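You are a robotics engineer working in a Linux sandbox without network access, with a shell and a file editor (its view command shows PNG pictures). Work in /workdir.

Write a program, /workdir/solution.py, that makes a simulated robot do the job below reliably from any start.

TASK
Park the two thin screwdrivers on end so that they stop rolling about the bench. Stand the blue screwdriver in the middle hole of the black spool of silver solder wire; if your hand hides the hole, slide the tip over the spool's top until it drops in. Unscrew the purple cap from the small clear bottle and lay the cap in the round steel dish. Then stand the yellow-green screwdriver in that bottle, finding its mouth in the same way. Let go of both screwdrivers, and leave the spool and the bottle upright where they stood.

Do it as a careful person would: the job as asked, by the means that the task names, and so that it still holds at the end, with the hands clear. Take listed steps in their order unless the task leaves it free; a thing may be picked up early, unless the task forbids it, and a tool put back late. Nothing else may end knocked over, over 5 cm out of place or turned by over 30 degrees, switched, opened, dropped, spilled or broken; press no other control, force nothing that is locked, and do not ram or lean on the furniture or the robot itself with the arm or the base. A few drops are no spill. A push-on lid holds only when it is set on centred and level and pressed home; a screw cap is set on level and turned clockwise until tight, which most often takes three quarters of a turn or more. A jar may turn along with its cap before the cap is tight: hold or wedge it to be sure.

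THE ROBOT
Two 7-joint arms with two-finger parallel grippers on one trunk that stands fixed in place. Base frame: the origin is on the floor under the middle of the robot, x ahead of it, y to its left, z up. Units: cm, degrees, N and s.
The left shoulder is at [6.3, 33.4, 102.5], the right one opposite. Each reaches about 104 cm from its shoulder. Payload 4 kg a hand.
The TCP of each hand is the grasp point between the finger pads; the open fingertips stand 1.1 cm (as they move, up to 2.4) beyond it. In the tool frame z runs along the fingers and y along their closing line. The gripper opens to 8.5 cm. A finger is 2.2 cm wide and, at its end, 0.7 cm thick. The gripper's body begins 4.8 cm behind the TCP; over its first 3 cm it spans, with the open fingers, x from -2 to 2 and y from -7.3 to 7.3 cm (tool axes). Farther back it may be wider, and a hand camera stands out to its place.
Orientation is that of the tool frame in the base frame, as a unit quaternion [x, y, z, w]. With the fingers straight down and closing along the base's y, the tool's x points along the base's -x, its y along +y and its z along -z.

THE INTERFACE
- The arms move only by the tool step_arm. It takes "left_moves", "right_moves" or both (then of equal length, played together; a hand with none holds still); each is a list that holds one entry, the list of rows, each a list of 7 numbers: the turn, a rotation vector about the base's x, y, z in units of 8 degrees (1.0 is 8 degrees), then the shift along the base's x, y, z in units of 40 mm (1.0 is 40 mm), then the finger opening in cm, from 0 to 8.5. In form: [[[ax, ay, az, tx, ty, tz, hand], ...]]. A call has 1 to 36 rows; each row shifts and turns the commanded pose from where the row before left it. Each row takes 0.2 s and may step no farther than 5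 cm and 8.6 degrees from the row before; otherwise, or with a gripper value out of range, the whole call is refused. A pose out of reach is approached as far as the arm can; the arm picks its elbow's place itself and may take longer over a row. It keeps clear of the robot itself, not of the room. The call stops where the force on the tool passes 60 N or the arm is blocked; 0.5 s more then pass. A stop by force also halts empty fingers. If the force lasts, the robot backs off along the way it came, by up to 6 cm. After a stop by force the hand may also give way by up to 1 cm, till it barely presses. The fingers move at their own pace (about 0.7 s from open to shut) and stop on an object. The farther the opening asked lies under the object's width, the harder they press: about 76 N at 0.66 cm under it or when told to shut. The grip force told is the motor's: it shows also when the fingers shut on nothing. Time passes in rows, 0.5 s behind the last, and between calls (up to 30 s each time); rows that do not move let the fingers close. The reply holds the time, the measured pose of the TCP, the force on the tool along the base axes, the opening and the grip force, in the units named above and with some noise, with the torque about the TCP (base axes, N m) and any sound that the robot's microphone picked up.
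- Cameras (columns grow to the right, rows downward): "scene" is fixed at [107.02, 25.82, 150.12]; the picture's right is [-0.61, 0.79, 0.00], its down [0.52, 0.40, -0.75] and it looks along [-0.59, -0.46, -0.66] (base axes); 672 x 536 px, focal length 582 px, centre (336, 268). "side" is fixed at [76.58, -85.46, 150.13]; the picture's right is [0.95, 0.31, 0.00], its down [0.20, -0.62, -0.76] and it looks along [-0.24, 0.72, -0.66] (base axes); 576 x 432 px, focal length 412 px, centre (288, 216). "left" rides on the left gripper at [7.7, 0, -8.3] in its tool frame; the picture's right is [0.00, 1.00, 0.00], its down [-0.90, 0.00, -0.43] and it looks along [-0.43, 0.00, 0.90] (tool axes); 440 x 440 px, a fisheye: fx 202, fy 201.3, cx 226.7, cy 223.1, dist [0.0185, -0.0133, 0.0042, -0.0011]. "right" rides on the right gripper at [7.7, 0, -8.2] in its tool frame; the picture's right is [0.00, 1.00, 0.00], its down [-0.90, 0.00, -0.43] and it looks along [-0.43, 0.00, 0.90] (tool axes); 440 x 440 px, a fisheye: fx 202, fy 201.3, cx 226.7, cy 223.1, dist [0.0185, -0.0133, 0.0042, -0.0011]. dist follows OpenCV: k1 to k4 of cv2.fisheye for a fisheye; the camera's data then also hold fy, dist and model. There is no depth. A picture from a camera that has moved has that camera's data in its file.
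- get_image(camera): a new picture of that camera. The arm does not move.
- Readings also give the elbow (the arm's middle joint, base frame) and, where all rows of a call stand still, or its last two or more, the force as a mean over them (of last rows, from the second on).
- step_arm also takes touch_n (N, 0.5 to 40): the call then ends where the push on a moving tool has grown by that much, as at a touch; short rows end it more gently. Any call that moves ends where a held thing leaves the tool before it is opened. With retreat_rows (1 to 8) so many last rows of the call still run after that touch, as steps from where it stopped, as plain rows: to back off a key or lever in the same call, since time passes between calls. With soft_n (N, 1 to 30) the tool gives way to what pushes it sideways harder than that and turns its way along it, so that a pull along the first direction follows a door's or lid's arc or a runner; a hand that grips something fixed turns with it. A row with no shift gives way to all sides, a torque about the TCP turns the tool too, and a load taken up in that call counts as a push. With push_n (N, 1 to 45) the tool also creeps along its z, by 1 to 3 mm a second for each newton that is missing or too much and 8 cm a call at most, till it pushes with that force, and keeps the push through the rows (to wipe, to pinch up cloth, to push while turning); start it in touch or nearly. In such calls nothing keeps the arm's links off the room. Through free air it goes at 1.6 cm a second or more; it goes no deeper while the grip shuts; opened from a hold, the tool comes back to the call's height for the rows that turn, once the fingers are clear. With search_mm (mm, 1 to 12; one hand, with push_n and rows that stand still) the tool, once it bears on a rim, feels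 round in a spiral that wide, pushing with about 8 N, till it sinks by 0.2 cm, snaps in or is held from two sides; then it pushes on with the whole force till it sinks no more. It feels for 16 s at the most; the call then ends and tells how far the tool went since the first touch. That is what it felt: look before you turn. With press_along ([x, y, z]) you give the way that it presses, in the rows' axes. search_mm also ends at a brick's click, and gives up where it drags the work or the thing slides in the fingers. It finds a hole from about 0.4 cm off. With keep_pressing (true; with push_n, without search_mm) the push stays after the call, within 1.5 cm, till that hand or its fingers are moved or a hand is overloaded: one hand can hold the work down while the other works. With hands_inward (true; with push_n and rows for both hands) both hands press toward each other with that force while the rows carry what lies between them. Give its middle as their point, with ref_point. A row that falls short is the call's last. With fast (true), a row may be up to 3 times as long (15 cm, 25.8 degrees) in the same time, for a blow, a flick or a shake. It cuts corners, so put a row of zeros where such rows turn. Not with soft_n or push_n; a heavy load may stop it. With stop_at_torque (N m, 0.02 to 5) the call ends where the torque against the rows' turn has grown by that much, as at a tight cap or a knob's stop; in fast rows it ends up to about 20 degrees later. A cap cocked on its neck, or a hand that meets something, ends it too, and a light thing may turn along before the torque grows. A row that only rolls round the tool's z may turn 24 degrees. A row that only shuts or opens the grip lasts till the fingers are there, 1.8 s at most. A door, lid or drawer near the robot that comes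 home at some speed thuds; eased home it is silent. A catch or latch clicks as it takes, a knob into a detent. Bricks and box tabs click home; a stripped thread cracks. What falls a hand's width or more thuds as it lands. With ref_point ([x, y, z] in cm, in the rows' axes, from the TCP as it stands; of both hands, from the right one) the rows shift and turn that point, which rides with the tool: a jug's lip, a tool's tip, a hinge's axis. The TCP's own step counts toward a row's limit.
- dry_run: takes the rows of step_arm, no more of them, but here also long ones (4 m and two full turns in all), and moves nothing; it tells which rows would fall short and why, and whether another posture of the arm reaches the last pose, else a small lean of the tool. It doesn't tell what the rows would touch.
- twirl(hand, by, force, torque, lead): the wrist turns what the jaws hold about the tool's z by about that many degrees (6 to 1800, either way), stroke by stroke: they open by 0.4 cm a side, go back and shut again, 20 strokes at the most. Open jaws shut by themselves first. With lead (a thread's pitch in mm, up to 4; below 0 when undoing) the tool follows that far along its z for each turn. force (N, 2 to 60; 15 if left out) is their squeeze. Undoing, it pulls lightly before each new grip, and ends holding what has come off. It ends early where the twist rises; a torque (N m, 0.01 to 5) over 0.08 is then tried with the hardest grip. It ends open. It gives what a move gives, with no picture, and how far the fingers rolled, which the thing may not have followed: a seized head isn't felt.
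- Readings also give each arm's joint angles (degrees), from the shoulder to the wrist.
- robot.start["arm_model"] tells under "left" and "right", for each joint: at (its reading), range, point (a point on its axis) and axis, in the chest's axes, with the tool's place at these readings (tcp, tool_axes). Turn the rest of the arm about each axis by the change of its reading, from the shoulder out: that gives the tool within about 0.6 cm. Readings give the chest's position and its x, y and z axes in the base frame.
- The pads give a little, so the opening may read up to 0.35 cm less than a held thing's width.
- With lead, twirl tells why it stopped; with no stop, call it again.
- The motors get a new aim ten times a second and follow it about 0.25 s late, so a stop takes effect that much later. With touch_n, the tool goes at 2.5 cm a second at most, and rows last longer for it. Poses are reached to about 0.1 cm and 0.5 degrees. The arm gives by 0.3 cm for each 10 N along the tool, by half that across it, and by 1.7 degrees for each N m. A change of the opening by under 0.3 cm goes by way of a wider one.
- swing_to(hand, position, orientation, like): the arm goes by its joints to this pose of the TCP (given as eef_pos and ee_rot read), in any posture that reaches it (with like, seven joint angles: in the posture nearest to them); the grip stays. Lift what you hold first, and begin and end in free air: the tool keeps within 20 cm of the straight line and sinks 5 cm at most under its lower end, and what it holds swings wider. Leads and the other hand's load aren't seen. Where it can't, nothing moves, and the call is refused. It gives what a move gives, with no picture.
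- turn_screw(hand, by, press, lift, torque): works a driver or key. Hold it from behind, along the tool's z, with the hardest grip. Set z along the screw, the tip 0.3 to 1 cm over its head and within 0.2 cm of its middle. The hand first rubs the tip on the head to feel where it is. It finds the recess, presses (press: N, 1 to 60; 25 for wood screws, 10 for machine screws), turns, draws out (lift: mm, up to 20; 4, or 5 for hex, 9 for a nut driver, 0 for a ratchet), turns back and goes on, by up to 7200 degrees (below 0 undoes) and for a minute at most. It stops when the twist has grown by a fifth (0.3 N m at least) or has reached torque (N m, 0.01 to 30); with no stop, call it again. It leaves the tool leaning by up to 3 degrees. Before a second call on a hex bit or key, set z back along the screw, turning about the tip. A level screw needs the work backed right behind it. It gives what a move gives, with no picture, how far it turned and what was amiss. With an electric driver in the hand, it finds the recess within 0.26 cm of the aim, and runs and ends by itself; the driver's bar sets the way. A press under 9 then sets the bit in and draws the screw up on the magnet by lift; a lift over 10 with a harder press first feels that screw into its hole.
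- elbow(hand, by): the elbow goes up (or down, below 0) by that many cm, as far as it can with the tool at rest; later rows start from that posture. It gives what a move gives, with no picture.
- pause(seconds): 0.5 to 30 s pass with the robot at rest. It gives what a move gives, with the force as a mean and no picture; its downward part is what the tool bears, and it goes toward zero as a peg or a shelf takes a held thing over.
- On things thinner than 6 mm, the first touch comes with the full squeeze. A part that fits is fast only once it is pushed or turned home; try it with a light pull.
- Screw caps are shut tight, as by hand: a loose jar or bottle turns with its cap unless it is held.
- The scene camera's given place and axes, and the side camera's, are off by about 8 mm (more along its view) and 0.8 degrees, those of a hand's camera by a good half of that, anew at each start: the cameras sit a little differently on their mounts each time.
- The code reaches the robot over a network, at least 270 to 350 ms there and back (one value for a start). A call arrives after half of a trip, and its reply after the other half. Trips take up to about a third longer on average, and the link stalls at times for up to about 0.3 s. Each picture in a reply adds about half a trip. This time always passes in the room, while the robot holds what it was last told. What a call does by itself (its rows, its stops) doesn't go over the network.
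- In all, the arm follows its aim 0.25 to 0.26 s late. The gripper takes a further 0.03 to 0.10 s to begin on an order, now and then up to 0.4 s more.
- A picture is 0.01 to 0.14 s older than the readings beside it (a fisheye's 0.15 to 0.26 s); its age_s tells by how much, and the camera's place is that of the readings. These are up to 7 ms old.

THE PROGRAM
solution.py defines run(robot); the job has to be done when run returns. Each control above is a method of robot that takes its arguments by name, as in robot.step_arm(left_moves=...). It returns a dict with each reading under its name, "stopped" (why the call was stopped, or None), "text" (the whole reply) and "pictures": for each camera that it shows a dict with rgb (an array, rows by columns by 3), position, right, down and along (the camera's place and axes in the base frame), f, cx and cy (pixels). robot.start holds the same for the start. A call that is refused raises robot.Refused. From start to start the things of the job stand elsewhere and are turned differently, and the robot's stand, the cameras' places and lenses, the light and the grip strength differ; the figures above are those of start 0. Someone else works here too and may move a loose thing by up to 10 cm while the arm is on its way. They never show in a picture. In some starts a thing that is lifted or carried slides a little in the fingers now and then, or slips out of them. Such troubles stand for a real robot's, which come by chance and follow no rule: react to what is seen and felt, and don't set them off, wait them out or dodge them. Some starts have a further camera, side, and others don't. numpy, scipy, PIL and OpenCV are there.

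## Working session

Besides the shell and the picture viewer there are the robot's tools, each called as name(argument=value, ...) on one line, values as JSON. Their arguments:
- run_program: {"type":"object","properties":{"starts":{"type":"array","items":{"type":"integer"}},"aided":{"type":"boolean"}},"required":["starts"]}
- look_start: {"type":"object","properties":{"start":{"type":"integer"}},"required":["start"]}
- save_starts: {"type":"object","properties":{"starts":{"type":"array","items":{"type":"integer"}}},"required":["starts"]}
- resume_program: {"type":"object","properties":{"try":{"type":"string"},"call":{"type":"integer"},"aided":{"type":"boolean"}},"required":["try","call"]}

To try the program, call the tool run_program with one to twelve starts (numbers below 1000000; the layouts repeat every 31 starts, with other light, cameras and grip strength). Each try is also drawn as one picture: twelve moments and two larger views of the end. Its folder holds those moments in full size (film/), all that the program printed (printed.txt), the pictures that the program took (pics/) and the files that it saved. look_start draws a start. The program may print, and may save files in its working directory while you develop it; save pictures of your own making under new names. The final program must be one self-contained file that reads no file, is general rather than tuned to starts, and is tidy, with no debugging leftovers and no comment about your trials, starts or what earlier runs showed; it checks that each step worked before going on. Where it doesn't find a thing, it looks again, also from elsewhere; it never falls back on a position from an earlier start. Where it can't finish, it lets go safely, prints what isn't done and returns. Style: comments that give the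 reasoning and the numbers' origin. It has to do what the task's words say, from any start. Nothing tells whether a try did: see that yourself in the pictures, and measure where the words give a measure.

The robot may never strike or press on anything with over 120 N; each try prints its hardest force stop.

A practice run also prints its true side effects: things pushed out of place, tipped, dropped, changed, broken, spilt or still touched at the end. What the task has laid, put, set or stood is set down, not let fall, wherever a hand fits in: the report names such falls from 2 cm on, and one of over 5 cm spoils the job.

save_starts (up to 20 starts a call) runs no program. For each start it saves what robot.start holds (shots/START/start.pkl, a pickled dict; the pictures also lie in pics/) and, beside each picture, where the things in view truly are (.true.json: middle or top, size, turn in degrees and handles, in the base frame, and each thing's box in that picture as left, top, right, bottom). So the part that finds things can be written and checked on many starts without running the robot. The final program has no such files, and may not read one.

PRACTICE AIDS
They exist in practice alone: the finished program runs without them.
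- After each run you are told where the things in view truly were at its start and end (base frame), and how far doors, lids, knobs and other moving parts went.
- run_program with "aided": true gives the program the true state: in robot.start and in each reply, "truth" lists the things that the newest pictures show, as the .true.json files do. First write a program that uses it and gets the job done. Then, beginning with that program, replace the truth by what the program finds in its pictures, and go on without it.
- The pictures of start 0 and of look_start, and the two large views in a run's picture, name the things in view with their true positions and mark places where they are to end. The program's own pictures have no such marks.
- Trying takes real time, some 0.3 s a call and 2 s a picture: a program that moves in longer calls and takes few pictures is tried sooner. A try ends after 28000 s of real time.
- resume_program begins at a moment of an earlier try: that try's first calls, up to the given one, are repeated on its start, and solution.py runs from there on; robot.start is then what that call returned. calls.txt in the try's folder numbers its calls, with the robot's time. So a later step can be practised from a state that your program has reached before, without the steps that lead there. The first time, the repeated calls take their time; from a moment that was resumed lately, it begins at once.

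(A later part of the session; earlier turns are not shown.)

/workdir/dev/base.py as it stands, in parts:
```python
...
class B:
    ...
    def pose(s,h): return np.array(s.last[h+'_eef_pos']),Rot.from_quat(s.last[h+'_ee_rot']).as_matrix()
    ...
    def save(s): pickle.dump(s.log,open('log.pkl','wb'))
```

View /workdir/pics/a.png

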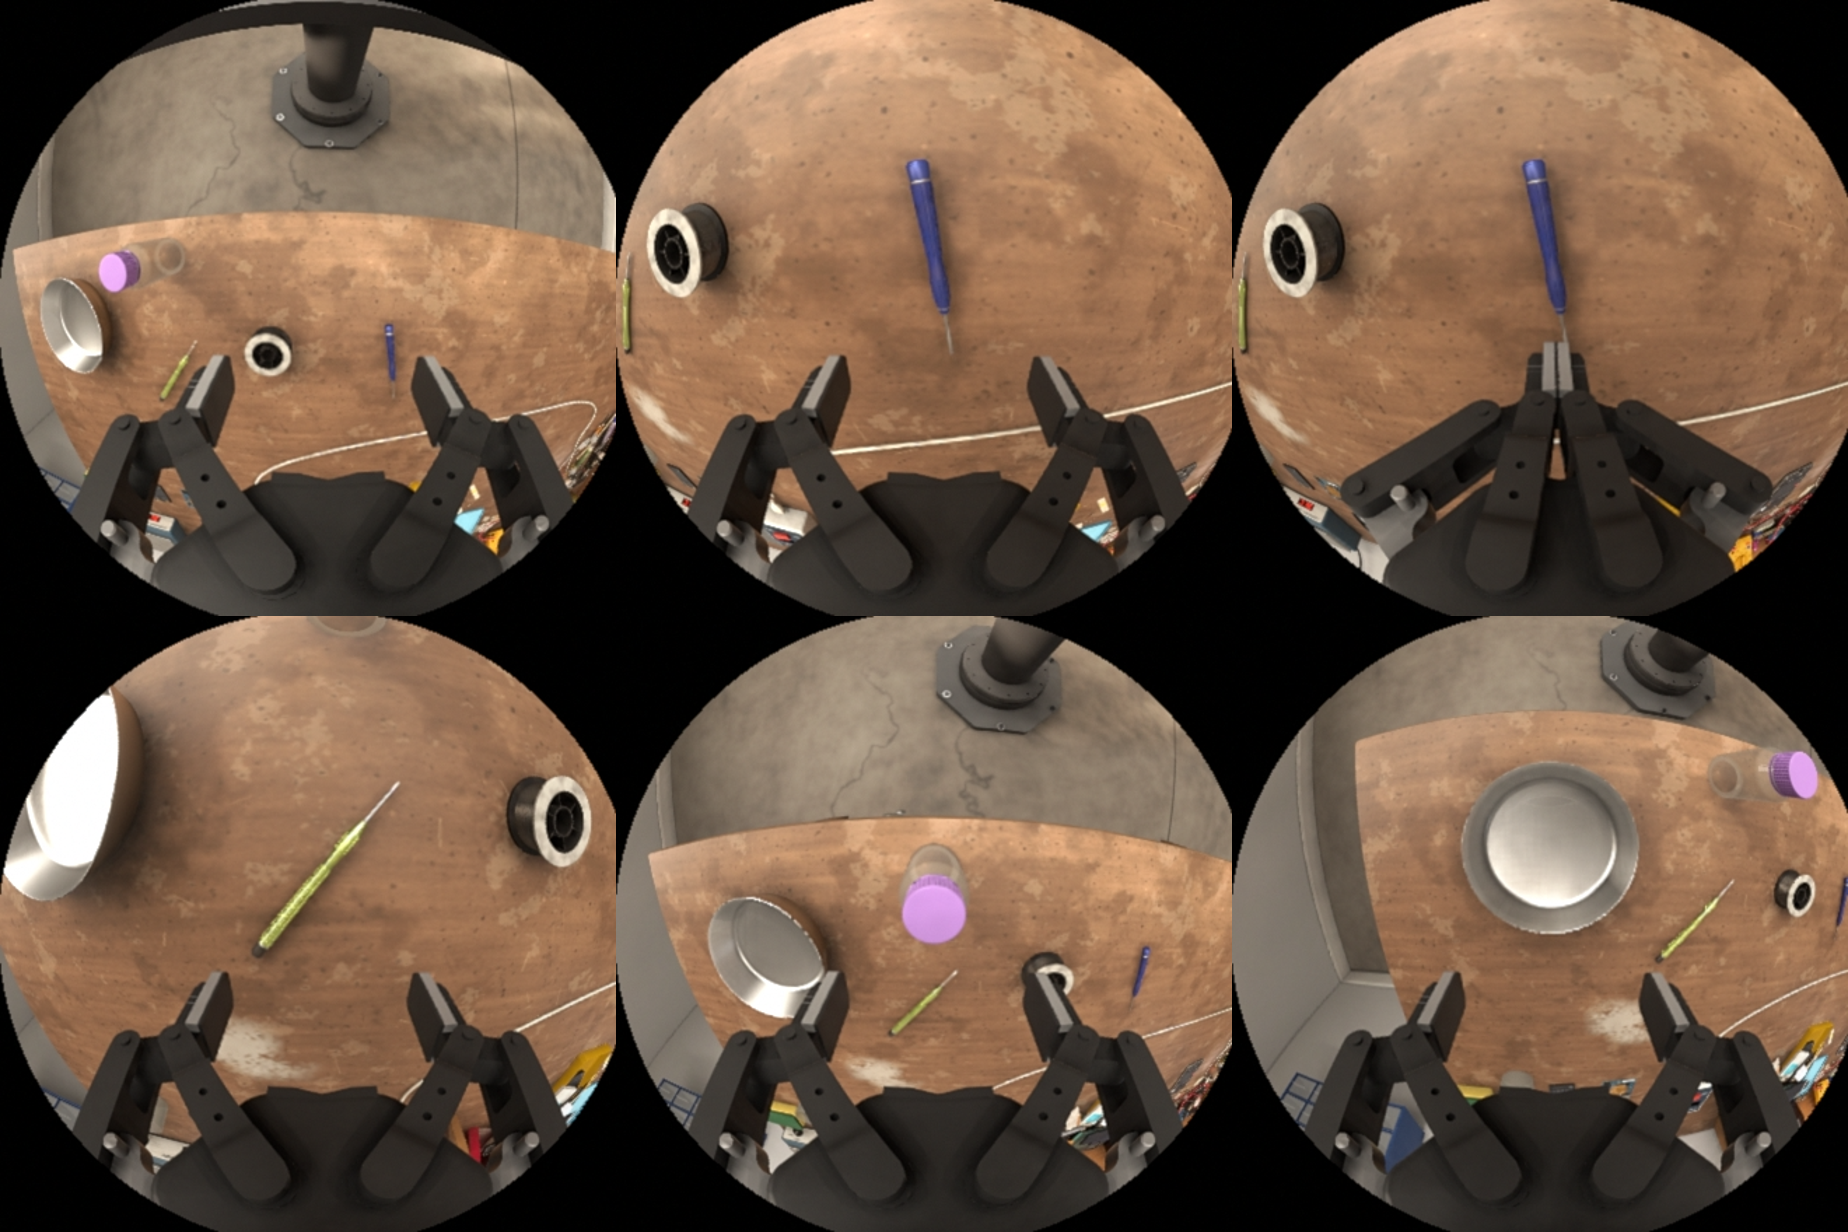

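View /workdir/pics/b.png

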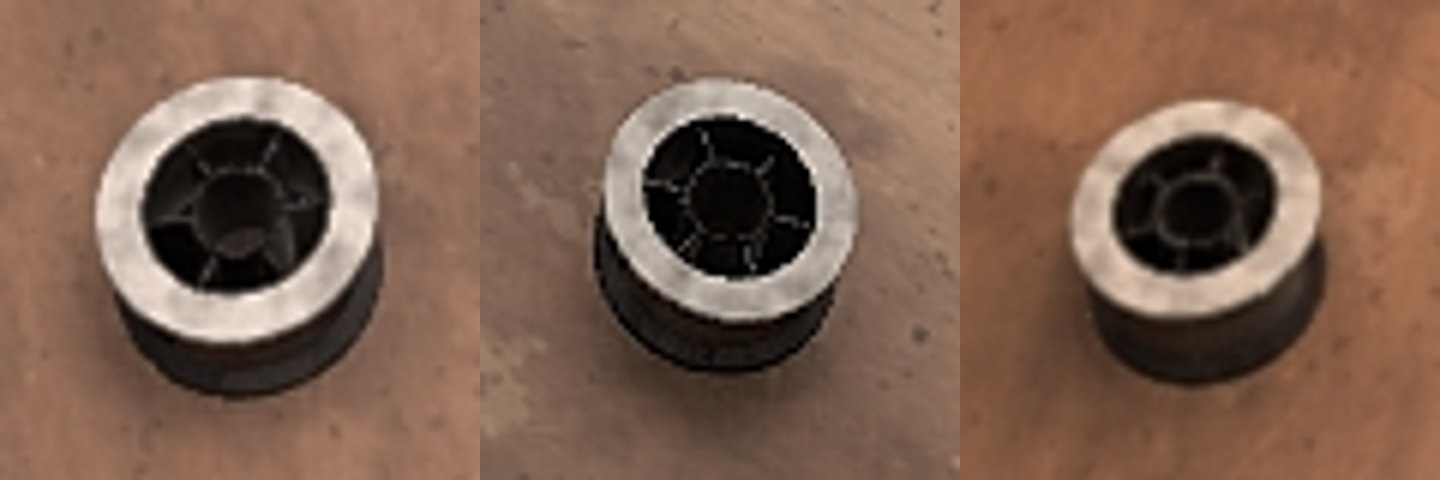

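```bash
cd /workdir; cat > /tmp/k.py <<'E'
import pickle,numpy as np
from scipy.spatial.transform import Rotation as Rot
np.set_printoptions(precision=3,suppress=True,linewidth=150)
def fk(m,q,full=False):
    P=np.array(m['point']);A=np.array(m['axis']);R=np.eye(3);t=np.zeros(3);Ps=[];As=[]
    for i in range(7):
        Ps.append(R@P[i]+t);As.append(R@A[i])
        r=Rot.from_rotvec(A[i]/np.linalg.norm(A[i])*np.radians(q[i]-m['at'][i])).as_matrix()
        t=t+R@(P[i]-r@P[i]);R=R@r
    out=(R@np.array(m['tcp'])+t,R@np.array(m['tool_axes']).T)
    return out+(np.array(Ps),np.array(As)) if full else out
for s in (0,4,17):
  d=pickle.load(open(f'shots/{s}/start.pkl','rb'))
  for h in('left','right'):
    m=d['arm_model'][h]
    p,R,P,A=fk(m,np.zeros(7),True)
    print(s,h,m['at'],p,R.ravel())
    if s==0: print(np.hstack([P,A]))
d=pickle.load(open(f'shots/0/start.pkl','rb'))
print(fk(d['arm_model']['left'],[18.6, 70.4, 13.1, 29.4, -12.6, 81.0, 168.1])[0]+[0,0,102.47],[73.92, 13.7, 80.39])
print(fk(d['arm_model']['right'],[150.0, -67.9, 91.2, 47.8, 72.4, 104.2, 160.1])[0]+[0,0,102.47],[68.43, -40.86, 96.08])
for s in range(20):
  d=pickle.load(open(f'shots/{s}/start.pkl','rb'))
  o=[]
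  for h in('left','right'):
    R=Rot.from_quat(d[h+'_ee_rot']).as_matrix();c=d['pictures'][h]
    o+=[R.T@(c['position']-d[h+'_eef_pos']),R.T@c['along']]
  print(s,d['left_joint angles'],d['right_joint angles'],*o[:2],c['f'],c['cx'],c['cy'])
E
python3 /tmp/k.py
```

```text
0 left [39.23, 11.0, 1.1, 71.2, -0.21, 97.8, 141.83] [  6.001  32.859 104.461] [-1. -0. -0.  0. -1.  0. -0.  0.  1.]
[[  6.     33.    -12.84    0.      0.     -1.   ]
 [  5.998  33.54    0.     -0.      1.      0.   ]
 [  5.999  34.172  21.037  -0.      0.      1.   ]
 [  6.002  33.537  42.076  -0.      1.      0.   ]
 [  5.999  32.904  62.917   0.     -0.      1.   ]
 [  5.997  32.887  73.511   0.      1.      0.   ]
 [  6.001  32.86   90.261  -0.      0.      1.   ]]
0 right [121.97, -15.0, 88.76, 80.25, 15.23, 99.69, 149.36] [  6.014 -32.867 104.465] [-1.  0.  0. -0. -1.  0.  0.  0.  1.]
[[  6.    -33.    -12.84    0.      0.      1.   ]
 [  5.994 -33.538   0.     -0.      1.      0.   ]
 [  5.997 -34.173  21.036  -0.     -0.     -1.   ]
 [  5.996 -33.53   42.076  -0.      1.     -0.   ]
 [  5.997 -32.893  62.92   -0.      0.     -1.   ]
 [  6.    -32.882  73.515  -0.      1.      0.   ]
 [  6.005 -32.862  90.265  -0.     -0.     -1.   ]]
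4 left [20.65, 37.22, -22.88, 49.47, 13.66, 95.38, 142.1] [  5.991  32.876 104.46 ] [-1.  0.  0. -0. -1. -0.  0. -0.  1.]
4 right [81.18, -9.05, 46.14, 82.22, 6.69, 103.99, 146.21] [  6.013 -32.878 104.466] [-1. -0.  0.  0. -1. -0.  0. -0.  1.]
17 left [37.9, 8.74, 1.45, 76.55, -0.23, 94.7, 143.51] [  6.003  32.864 104.459] [-1.  0.  0. -0. -1.  0.  0.  0.  1.]
17 right [-49.91, 4.97, -0.55, 81.68, 0.04, 93.35, -130.64] [  5.995 -32.867 104.468] [-1.  0. -0. -0. -1.  0. -0.  0.  1.]
[73.906 13.656 80.392] [73.92, 13.7, 80.39]
[ 68.46  -40.902  96.035] [68.43, -40.86, 96.08]
0 [39.2, 11.0, 1.1, 71.2, -0.2, 97.8, 141.8] [122.0, -15.0, 88.8, 80.2, 15.2, 99.7, 149.4] [ 7.72 -0.05 -8.24] [-0.43  -0.     0.903] 202.0 226.7 223.1
1 [40.0, 14.8, -1.7, 64.3, 0.4, 100.9, 138.5] [105.9, -20.1, 68.5, 81.0, 19.4, 105.7, 146.8] [ 7.72  0.07 -8.21] [-0.431 -0.     0.902] 202.0 226.7 223.1
2 [10.6, 19.2, -27.3, 70.7, 8.7, 92.1, 143.8] [125.3, -30.3, 70.7, 84.6, 29.4, 104.2, 130.5] [ 7.82  0.06 -8.15] [-0.431 -0.     0.902] 202.0 226.7 223.1
3 [33.4, 8.4, -2.9, 70.4, 0.4, 101.2, 143.8] [27.1, 0.4, -2.3, 82.5, 0.0, 97.0, 150.5] [ 7.64 -0.02 -8.22] [-0.43  -0.001  0.903] 202.0 226.7 223.1
4 [20.6, 37.2, -22.9, 49.5, 13.7, 95.4, 142.1] [81.2, -9.0, 46.1, 82.2, 6.7, 104.0, 146.2] [ 7.63 -0.03 -8.19] [-0.431  0.001  0.902] 202.0 226.7 223.1
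5 [5.4, 17.3, -30.0, 76.3, 8.6, 88.6, 145.5] [-30.8, 16.2, -67.3, 77.7, 15.0, 95.7, 145.9] [ 7.63 -0.05 -8.22] [-0.431 -0.     0.902] 202.0 226.7 223.1
6 [35.0, 9.7, -2.7, 71.3, 0.5, 99.0, 142.4] [-43.2, 15.0, -75.2, 85.8, 14.5, 90.3, 148.6] [ 7.61  0.01 -8.24] [-0.43   0.002  0.903] 202.0 226.7 223.1
7 [8.4, 4.9, -26.8, 81.3, 2.2, 94.3, 145.0] [20.9, 6.4, -15.5, 80.3, 1.7, 93.5, 143.8] [ 7.61  0.03 -8.21] [-0.43  -0.001  0.903] 202.0 226.7 223.1
8 [27.3, 12.0, -15.1, 72.7, 3.1, 95.7, 138.2] [106.6, -28.9, 58.9, 86.8, 25.7, 107.4, 137.1] [ 7.62  0.04 -8.22] [-0.43   0.001  0.903] 202.0 226.7 223.1
9 [12.9, 19.2, -24.2, 71.6, 7.8, 90.8, 144.2] [-32.7, 15.5, -67.7, 78.7, 14.4, 95.1, 147.0] [ 7.74  0.06 -8.18] [-0.43   0.001  0.903] 202.0 226.7 223.1
10 [19.1, 21.7, -20.3, 67.7, 7.4, 91.8, 142.2] [26.3, -1.3, -1.3, 81.1, 0.0, 100.2, 152.4] [ 7.7   0.08 -8.25] [-0.43   0.002  0.903] 202.0 226.7 223.1
11 [20.3, 35.4, -19.7, 52.1, 11.3, 94.0, 144.3] [104.9, -28.0, 57.7, 83.4, 25.0, 110.5, 138.8] [ 7.61  0.   -8.24] [-0.43   0.001  0.903] 202.0 226.7 223.1
12 [5.3, 4.9, 37.2, 80.9, -3.0, 95.2, -148.5] [118.8, -29.3, 69.4, 90.1, 27.7, 99.8, 133.0] [ 7.62 -0.01 -8.24] [-0.431  0.     0.902] 202.0 226.7 223.1
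13 [26.2, 24.1, -14.1, 57.1, 5.8, 99.3, 141.9] [-36.2, 14.4, -68.6, 81.6, 13.4, 93.0, 148.9] [ 7.6  -0.03 -8.21] [-0.43  -0.001  0.903] 202.0 226.7 223.1
14 [33.2, 11.3, -6.6, 67.9, 1.3, 100.8, 140.6] [116.2, -25.9, 69.9, 85.5, 24.9, 102.7, 137.5] [ 7.63 -0.05 -8.24] [-0.43  -0.001  0.903] 202.0 226.7 223.1
15 [32.3, 26.0, -7.0, 53.9, 3.1, 100.2, 142.0] [118.5, -24.3, 71.8, 79.5, 24.1, 106.9, 139.1] [ 7.74  0.02 -8.24] [-0.431  0.002  0.902] 202.0 226.7 223.1
16 [38.2, 8.7, 2.0, 74.8, -0.3, 96.5, 143.7] [-43.8, 23.5, -87.0, 87.7, 23.4, 90.9, 137.5] [ 7.67  0.1  -8.22] [-0.43   0.     0.903] 202.0 226.7 223.1
17 [37.9, 8.7, 1.4, 76.6, -0.2, 94.7, 143.5] [-49.9, 5.0, -0.6, 81.7, 0.0, 93.3, -130.6] [ 7.65  0.09 -8.26] [-0.429  0.001  0.903] 202.0 226.7 223.1
18 [24.4, 8.4, -14.0, 75.0, 2.0, 96.9, 142.1] [-28.3, 19.3, -68.2, 82.9, 17.9, 89.7, 141.2] [ 7.64  0.01 -8.21] [-0.432 -0.001  0.902] 202.0 226.7 223.1
19 [-8.4, 11.6, -36.2, 82.5, 6.8, 88.0, 152.6] [-3.4, 13.3, -34.2, 74.0, 7.4, 94.9, 150.5] [ 7.67  0.07 -8.2 ] [-0.431  0.     0.902] 202.0 226.7 223.1
```

```bash
cd /workdir; cat >> dev/base.py <<'E'
SIDE={'left':1,'right':-1}
L1,L2,L3=42.08,31.43,30.95
def Rz(a): return Rot.from_euler('z',a,degrees=True).as_matrix()
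def Ry(a): return Rot.from_euler('y',a,degrees=True).as_matrix()
FLIP=np.diag([-1.,-1,1])
def ik(h,p,R):
    s=SIDE[h]; w=np.array(p)-L3*R[:,2]-[6,32.9*s,102.47]
    D=np.linalg.norm(w); c=(D*D-L1*L1-L2*L2)/(2*L1*L2)
    if c>1: return None
    q4=np.arccos(c); yaw=np.degrees(np.arctan2(w[1],w[0]))
    q2=np.arccos(w[2]/D)-np.arctan2(L2*np.sin(q4),L1+L2*np.cos(q4)); q2,q4=np.degrees([q2,q4])
    M=(Rz(yaw)@Ry(q2+q4)).T@R@FLIP
    return np.array([-s*yaw,q2,0,q4,s*np.degrees(np.arctan2(M[1,2],M[0,2])),np.degrees(np.arccos(M[2,2])),s*np.degrees(np.arctan2(M[2,1],-M[2,0]))])
def fk(h,q):
    s=SIDE[h]; A=Rz(-s*q[0])@Ry(q[1]); Bm=A@Rz(s*q[2])@Ry(q[3]); C=Bm@Rz(s*q[4])@Ry(q[5])@Rz(s*q[6])
    return np.array([6,32.9*s,102.47])+L1*A[:,2]+L2*Bm[:,2]+L3*C[:,2],C@FLIP
def tilt(az,a,spin=0):
    "tool leaning by a so that it points toward azimuth az, camera on top"
    return Rz(az)@Ry(180-a)@FLIP@Rz(spin)
def swing(b,h,p,R):
    q=ik(h,p,R); t=time.time()
    try:
        b.last=b.r.swing_to(hand=h,position=list(map(float,p)),orientation=Rot.from_matrix(R).as_quat().tolist(),like=q.tolist())
    except b.r.Refused as e:
        print('REFUSED',e); return
    p1,R1=b.pose(h)
    print('swing',h,np.round(p,1),np.round(p1-p,2),np.round(q),b.last[h+'_joint angles'],b.last['time'],b.last['stopped'],round(time.time()-t,1))
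def go(b,h,p,R,**k):
    t=time.time(); b.go(h,p,R,**k); print('      nominal',np.round(ik(h,p,R)),round(time.time()-t,1))
E
cat dev/base.py > solution.py; cat >> solution.py <<'E'
def run(robot):
    b=B(robot)
    def pic(c,tag=''):
        t=time.time(); r=robot.get_image(camera=c); b.log.append((tag,c,r['pictures'][c],{k:v for k,v in b.last.items() if k!='pictures'})); print('pic',round(time.time()-t,1))
    swing(b,'right',[52,-33,108],tilt(0,25)); pic('right')
    swing(b,'left',[52,25,108],tilt(0,25)); pic('left')
    for h in('left','right'):
        s=SIDE[h]; y=-5+22*s
        for p,R in [([58,y,98],tilt(0,20)),([62,y,98],tilt(0,0,80)),([62,y,98],tilt(0,0,150)),([62,y,98],tilt(0,0,0)),([62,y,98],tilt(0,0,-100)),([62,y,98],tilt(-60*s,45,0)),([66,y,98],tilt(-80*s,70,0)),([62,y,98],tilt(0,10,0)),([62,y+10*s,98],tilt(60*s,50,0)),([62,y,98],tilt(0,20,0)),([52,y+10*s,108],tilt(0,25,0))]:
            go(b,h,p,R); pic(h,'cal')
    # geometry of the left hand seen by the right
    go(b,'left',[62,12,92],tilt(0,0))
    go(b,'right',[62,-14,100],tilt(90,85)); pic('right','geo'); pic('scene','geo'); pic('side','geo')
    go(b,'left',[62,12,92],tilt(0,0),gap=1); pic('right','geo')
    go(b,'left',[62,12,92],tilt(0,0,90),gap=1); pic('right','geo')
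    go(b,'left',[62,12,92],tilt(0,0,90),gap=4.5); pic('right','geo')
    go(b,'left',[62,12,92],tilt(0,0,0),gap=8.5)
    go(b,'left',[62,12,92],tilt(0,0,-90),gap=8.5); pic('right','geo'); pic('scene','geo'); pic('side','geo')
    b.save()
E
```

```text
(no output)
```

run_program(starts=[0])

```text
start 0: the program ran to its end; ended at 120 s after 64 calls; force stops 0; side effects: none; picture: runs/003_start0/film.png
truly, at the start (base frame, cm): blue screwdriver middle [69.8, 5.7, 78.5], turned 100.0 degrees; solder spool middle [67.5, -9.9, 79.4], turned -40.0 degrees; small clear bottle middle [55.7, -22.7, 83.6], turned -36.0 degrees; steel parts dish middle [64.4, -40.9, 80.1], turned 57.0 degrees; green screwdriver middle [72.2, -24.1, 78.4], turned -128.0 degrees; lid middle [55.7, -22.7, 88.6], turned -36.0 degrees
truly, at the end (base frame, cm): blue screwdriver middle [69.8, 5.7, 78.5], turned 100.0 degrees; solder spool middle [67.5, -9.9, 79.4], turned -40.0 degrees; small clear bottle middle [55.7, -22.7, 83.6], turned -36.0 degrees; steel parts dish middle [64.4, -40.9, 80.1], turned 57.0 degrees; green screwdriver middle [72.2, -24.1, 78.4], turned -128.0 degrees; lid middle [55.7, -22.7, 88.6], turned -36.0 degrees; charging cable middle [88.6, 30.6, 78.2]; rubber band middle [102.1, 20.5, 80.9], turned -62.0 degrees; yellow parts tray middle [102.4, 17.7, 79.0], turned -94.0 degrees; tape scrap middle [102.6, 8.2, 78.1], turned -175.0 degrees; rubber band middle [102.6, 21.6, 80.5], turned -90.0 degrees; short old battery middle [103.3, 16.7, 79.5], turned -88.0 degrees; usb plug middle [101.1, -15.0, 79.1], turned -90.0 degrees; thin old battery middle [104.9, 16.3, 81.3], turned -128.0 degrees; spares case middle [105.0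, 13.0, 80.7], turned -107.0 degrees
truly, parts that move: charger switch turns from -9 (shut) to 9 (open) degrees: -9 at the start, -9 to -9 on the way, -9 at the end
 8.54 []
      nominal [-16.  31.   0.  96. -56.  56. 110.] 2.0
pic 1.7
go right [ 66 -27  98] -> [ 0.03 -0.04 -0.03] 0.24 None t 81.9 q [-45.0, 65.3, -51.8, 70.7, -26.4, 65.8, 107.1] F [-0.2, 0.4, 0.6] gap 8.54 []
      nominal [-22.  54.   0.  72. -67.  88. 128.] 2.4
pic 1.3
go right [ 62 -27  98] -> [ 0.1  -0.14 -0.02] 0.47 None t 85.9 q [14.6, 30.4, 13.2, 79.4, -6.5, 60.7, -1.2] F [0.4, 0.2, 0.1] gap 8.54 []
      nominal [ 7. 30.  0. 79.  1. 61. -7.] 4.3
pic 1.8
go right [ 62 -37  98] -> [-0.07 -0.01 -0.08] 0.64 None t 89.2 q [55.7, 43.3, 59.0, 98.3, 16.7, 37.8, -83.4] F [-0.7, 0.0, 0.1] gap 8.54 []
      nominal [  20.   33.    0.   97.   61.   60. -118.] 3.2
pic 1.4
go right [ 62 -27  98] -> [ 0.02  0.04 -0.04] 0.6 None t 92.4 q [14.3, 24.5, 9.7, 91.7, -2.3, 44.1, -4.3] F [0.4, -0.1, 0.0] gap 8.54 []
      nominal [  7.  25.   0.  91.   4.  44. -10.] 2.2
pic 1.8
go right [ 52 -37 108] -> [-0.02 -0.15  0.14] 0.42 None t 94.9 q [3.2, 3.7, 11.7, 101.6, -5.8, 50.2, 10.6] F [-0.2, -0.8, -0.2] gap 8.54 []
      nominal [ -7.   4.   0. 102.  -4.  50.   9.] 2.0
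pic 1.3
go left [62 12 92] -> [ 0.09  0.01 -0.04] 0.43 None t 97.6 q [14.1, 46.4, -14.2, 61.1, 10.9, 73.9, -27.2] F [-0.2, -1.3, 0.1] gap 8.54 []
      nominal [ 20.  45.   0.  62.   0.  73. -20.] 2.5
go right [ 62 -14 100] -> [-0.03 -0.03 -0.05] 0.4 None t 102.4 q [-28.8, 62.8, -32.8, 77.8, -57.0, 76.0, 129.4] F [-0.3, -0.2, 0.2] gap 8.54 []
      nominal [-12.  57.   0.  79. -78.  95. 137.] 4.0
pic 1.3
pic 1.2
pic 1.0
go left [62 12 92] -> [ 0.02 -0.04  0.07] 0.41 None t 105.5 q [13.9, 45.9, -14.4, 61.8, 10.9, 73.3, -26.8] F [-0.2, 0.0, -0.1] gap 0.94 []
      nominal [ 20.  45.   0.  62.   0.  73. -20.] 1.4
pic 1.3
go left [62 12 92] -> [-0.05 -0.03 -0.15] 0.0 None t 109.1 q [5.3, 49.6, -35.1, 61.4, 26.8, 76.3, 53.4] F [0.4, -0.1, 0.1] gap 0.94 []
      nominal [20. 45.  0. 62.  0. 73. 70.] 2.9
pic 1.6
go left [62 12 92] -> [0.04 0.   0.03] 0.23 None t 111.1 q [5.4, 49.7, -35.0, 60.9, 26.7, 76.7, 53.5] F [0.7, -0.1, -0.2] gap 4.49 []
      nominal [20. 45.  0. 62.  0. 73. 70.] 1.1
pic 1.3
go left [62 12 92] -> [ 0.09  0.   -0.04] 0.28 None t 114.8 q [13.5, 46.4, -15.1, 61.2, 11.2, 73.9, -27.1] F [0.3, 0.0, 0.6] gap 8.48 []
      nominal [ 20.  45.   0.  62.   0.  73. -20.] 2.4
go left [62 12 92] -> [-0.09  0.06  0.03] 0.16 None t 118.3 q [22.9, 44.8, 5.4, 62.4, -4.0, 72.9, -108.1] F [-0.2, -0.2, 0.3] gap 8.48 []
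      nominal [  20.   45.    0.   62.    0.   73. -110.] 2.5
pic 1.6
pic 1.1
pic 1.0
```

```bash
cd /workdir; cat runs/003*/printed.txt | cut -c1-200 | tr '\n' ' ' | sed 's/ go /\ngo /g; s/ swing/\nswing/g; s/F \[[^]]*\] gap [0-9.]* \[\]//g; s/  */ /g'
```

```text
swing right [ 52 -33 108] [0.01 0.06 0.01] [ -0. 4. 0. 102. -0. 49. 0.] [2.2, 3.6, 2.4, 101.9, -0.2, 49.6, 0.3] 8.4 None 10.2 pic 2.1
swing left [ 52 25 108] [-0.04 -0.01 0. ] [ 13. 5. 0. 101. 7. 50. -17.] [17.5, 4.8, 4.7, 100.5, 6.3, 50.5, -15.9] 17.9 None 8.7 pic 2.3
go left [58 17 98] -> [ 0.02 -0.08 -0.04] 0.2 None t 20.3 q [20.5, 22.9, -0.9, 94.0, 11.0, 44.7, -27.9] nominal [ 21. 23. 0. 94. 10. 45. -27.] 2.1 pic 1.4
go left [62 17 98] -> [ 0.05 0.09 -0.02] 0.4 None t 23.8 q [5.5, 42.3, -22.3, 59.3, 14.8, 80.7, 55.0] nominal [16. 40. 0. 60. 0. 80. 64.] 2.4 pic 1.8
go left [62 17 98] -> [ 0.02 0.01 -0.08] 0.16 None t 27.2 q [-0.2, 45.2, -37.2, 58.9, 25.7, 83.0, 118.7] nominal [ 16. 40. 0. 60. 0. 80. 134.] 2.9 pic 1.3
go left [62 17 98] -> [-0.01 -0.06 0.03] 0.11 None t 32.6 q [14.4, 40.6, -3.1, 59.5, 2.0, 80.1, -17.2] nominal [ 16. 40. 0. 60. 0. 80. -16.] 3.8 pic 1.6
go left [62 17 98] -> [0.02 0.06 0.01] 0.25 None t 36.7 q [24.0, 40.7, 17.5, 60.3, -11.4, 80.4, -108.8] nominal [ 16. 40. 0. 60. 0. 80. -116.] 3.0 pic 1.5
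go left [62 17 98] -> [0. 0. 0.05] 0.42 None t 42.4 q [-41.1, 45.8, -64.0, 97.7, 8.0, 28.7, 51.4] nominal [ -4. 29. 0. 99. -60. 47. 105.] 4.4 pic 1.6
go left [66 17 98] -> [ 0. -0.05 0. ] 0.4 None t 44.9 q [-44.2, 78.7, -81.3, 78.1, 8.7, 48.6, 80.0] nominal [-13. 51. 0. 80. -73. 79. 130.] 1.7 pic 1.4
go left [62 17 98] -> [-0.08 0.01 0.04] 0.4 None t 49.0 q [9.7, 33.9, -13.9, 73.9, 12.8, 63.8, -25.4] nominal [ 17. 33. 0. 74. 3. 63. -19.] 3.6 pic 1.7
go left [62 27 98] -> [ 0.06 0.03 -0.02] 0.42 None t 52.4 q [43.3, 38.1, 20.7, 88.0, 43.7, 60.7, -110.8] nominal [ 31. 38. 0. 87. 55. 69. -118.] 2.4 pic 1.3
go left [62 17 98] -> [ 0. 0.01 -0.04] 0.27 None t 55.5 q [10.9, 28.4, -13.1, 86.0, 18.2, 48.9, -31.6] nominal [ 19. 27. 0. 86. 9. 47. -24.] 1.8 pic 1.7
go left [ 52 27 108] -> [-0.15 -0.01 0.05] 0.37 None t 57.9 q [-3.2, 4.5, -14.3, 101.2, 7.2, 49.8, -14.4] nominal [ 10. 4. 0. 101. 6. 50. -13.] 1.6 pic 1.3
go right [ 58 -27 98] -> [ 0.09 -0.09 0.06] 0.18 None t 60.1 q [7.0, 19.9, -1.1, 98.5, 4.5, 42.0, -11.0] nominal [ 8. 20. 0. 99. 4. 42. -11.] 1.7 pic 1.3
go right [ 62 -27 98] -> [-0.03 0.1 -0.09] 0.24 None t 63.6 q [14.8, 37.8, 17.0, 65.8, -10.3, 77.7, -79.2] nominal [ 6. 38. 0. 65. 0. 77. -86.] 3.4 pic 1.7
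go right [ 62 -27 98] -> [-0.09 0.01 -0.04] 0.4 None t 66.9 q [22.4, 39.4, 33.0, 66.5, -20.6, 79.6, -141.5] nominal [ 6. 38. 0. 65. 0. 77. -156.] 2.3 pic 1.4
go right [ 62 -27 98] -> [-0.03 -0.07 0.01] 0.26 None t 72.2 q [5.2, 37.5, -1.5, 65.3, 1.1, 77.2, -6.7] nominal [ 6. 38. 0. 65. 0. 77. -6.] 5.5 pic 1.7
go right [ 62 -27 98] -> [-0.03 0.14 0.01] 0.39 None t 76.3 q [-5.6, 40.0, -24.4, 64.2, 15.9, 79.1, 83.2] nominal [ 6. 38. 0. 65. 0. 77. 94.] 4.9 pic 1.5
go right [ 62 -27 98] -> [-0.08 0.03 0.06] 0.33 None t 79.3 q [-42.8, 38.1, -42.5, 94.7, -27.0, 41.6, 89.0] nominal [-16. 31. 0. 96. -56. 56. 110.] 2.0 pic 1.7
go right [ 66 -27 98] -> [ 0.03 -0.04 -0.03] 0.24 None t 81.9 q [-45.0, 65.3, -51.8, 70.7, -26.4, 65.8, 107.1] nominal [-22. 54. 0. 72. -67. 88. 128.] 2.4 pic 1.3
go right [ 62 -27 98] -> [ 0.1 -0.14 -0.02] 0.47 None t 85.9 q [14.6, 30.4, 13.2, 79.4, -6.5, 60.7, -1.2] nominal [ 7. 30. 0. 79. 1. 61. -7.] 4.3 pic 1.8
go right [ 62 -37 98] -> [-0.07 -0.01 -0.08] 0.64 None t 89.2 q [55.7, 43.3, 59.0, 98.3, 16.7, 37.8, -83.4] nominal [ 20. 33. 0. 97. 61. 60. -118.] 3.2 pic 1.4
go right [ 62 -27 98] -> [ 0.02 0.04 -0.04] 0.6 None t 92.4 q [14.3, 24.5, 9.7, 91.7, -2.3, 44.1, -4.3] nominal [ 7. 25. 0. 91. 4. 44. -10.] 2.2 pic 1.8
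go right [ 52 -37 108] -> [-0.02 -0.15 0.14] 0.42 None t 94.9 q [3.2, 3.7, 11.7, 101.6, -5.8, 50.2, 10.6] nominal [ -7. 4. 0. 102. -4. 50. 9.] 2.0 pic 1.3
go left [62 12 92] -> [ 0.09 0.01 -0.04] 0.43 None t 97.6 q [14.1, 46.4, -14.2, 61.1, 10.9, 73.9, -27.2] nominal [ 20. 45. 0. 62. 0. 73. -20.] 2.5
go right [ 62 -14 100] -> [-0.03 -0.03 -0.05] 0.4 None t 102.4 q [-28.8, 62.8, -32.8, 77.8, -57.0, 76.0, 129.4] nominal [-12. 57. 0. 79. -78. 95. 137.] 4.0 pic 1.3 pic 1.2 pic 1.0
go left [62 12 92] -> [ 0.02 -0.04 0.07] 0.41 None t 105.5 q [13.9, 45.9, -14.4, 61.8, 10.9, 73.3, -26.8] nominal [ 20. 45. 0. 62. 0. 73. -20.] 1.4 pic 1.3
go left [62 12 92] -> [-0.05 -0.03 -0.15] 0.0 None t 109.1 q [5.3, 49.6, -35.1, 61.4, 26.8, 76.3, 53.4] nominal [20. 45. 0. 62. 0. 73. 70.] 2.9 pic 1.6
go left [62 12 92] -> [0.04 0. 0.03] 0.23 None t 111.1 q [5.4, 49.7, -35.0, 60.9, 26.7, 76.7, 53.5] nominal [20. 45. 0. 62. 0. 73. 70.] 1.1 pic 1.3
go left [62 12 92] -> [ 0.09 0. -0.04] 0.28 None t 114.8 q [13.5, 46.4, -15.1, 61.2, 11.2, 73.9, -27.1] nominal [ 20. 45. 0. 62. 0. 73. -20.] 2.4
go left [62 12 92] -> [-0.09 0.06 0.03] 0.16 None t 118.3 q [22.9, 44.8, 5.4, 62.4, -4.0, 72.9, -108.1] nominal [ 20. 45. 0. 62. 0. 73. -110.] 2.5 pic 1.6 pic 1.1 pic 1.0 
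```

```bash
cd /workdir; cat > dev/cam.py <<'E'
import numpy as np, cv2, pickle
from scipy.spatial.transform import Rotation as Rot
def proj(c,P):
    R=np.array([c['right'],c['down'],c['along']]); X=(P-np.array(c['position']))@R.T
    if c.get('model')=='fisheye':
        r=np.hypot(X[...,0],X[...,1])+1e-12; t=np.arctan2(r,X[...,2]); k=c['dist']; td=t*(1+k[0]*t**2+k[1]*t**4+k[2]*t**6+k[3]*t**8)
        return np.stack([c['cx']+c['f']*td*X[...,0]/r,c['cy']+c['fy']*td*X[...,1]/r],-1)
    return np.stack([c['cx']+c['f']*X[...,0]/X[...,2],c['cy']+c['f']*X[...,1]/X[...,2]],-1)
def rect(c,o,u,v,ur,vr,res):
    U,V=np.meshgrid(np.arange(ur[0],ur[1],res),np.arange(vr[0],vr[1],res))
    uv=proj(c,np.array(o)+U[...,None]*np.array(u)+V[...,None]*np.array(v)).astype(np.float32)
    return cv2.remap(c['rgb'],uv[...,0],uv[...,1],cv2.INTER_CUBIC)
def grid(im,ur,vr,res,st=2):
    im=im.copy()
    for u in range(int(np.ceil(ur[0]/st))*st,int(ur[1]),st):
        x=int((u-ur[0])/res); im[::3,x]=(0,255,0) if u else (255,0,0); cv2.putText(im,str(u),(x+1,10),0,.35,(255,255,0))
    for v in range(int(np.ceil(vr[0]/st))*st,int(vr[1]),st):
        y=int((v-vr[0])/res); im[y,::3]=(0,255,0) if v else (255,0,0); cv2.putText(im,str(v),(1,y-1),0,.35,(255,255,0))
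    return im
E
cat > /tmp/g.py <<'E'
import sys; sys.path.insert(0,'dev')
from cam import *
L=[l for l in pickle.load(open('runs/003_start0/log.pkl','rb')) if l[0]=='geo']
ims=[]
for i,ax in((0,0),(2,0),(4,1),(5,1),(6,1)):
    _,n,c,r=L[i]; p=np.array(r['left_eef_pos']); R=Rot.from_quat(r['left_ee_rot']).as_matrix()
    ur=(-9,14) if ax==0 else (-9,9)
    im=rect(c,p,R[:,ax],R[:,2],ur,(-26,4),.05); im=(255*(im/255.)**.6).astype(np.uint8)
    ims.append(grid(im,ur,(-26,4),.05))
cv2.imwrite('pics/a.png',np.hstack(ims)[...,::-1])
E
python3 /tmp/g.py
```

```text
(no output)
```

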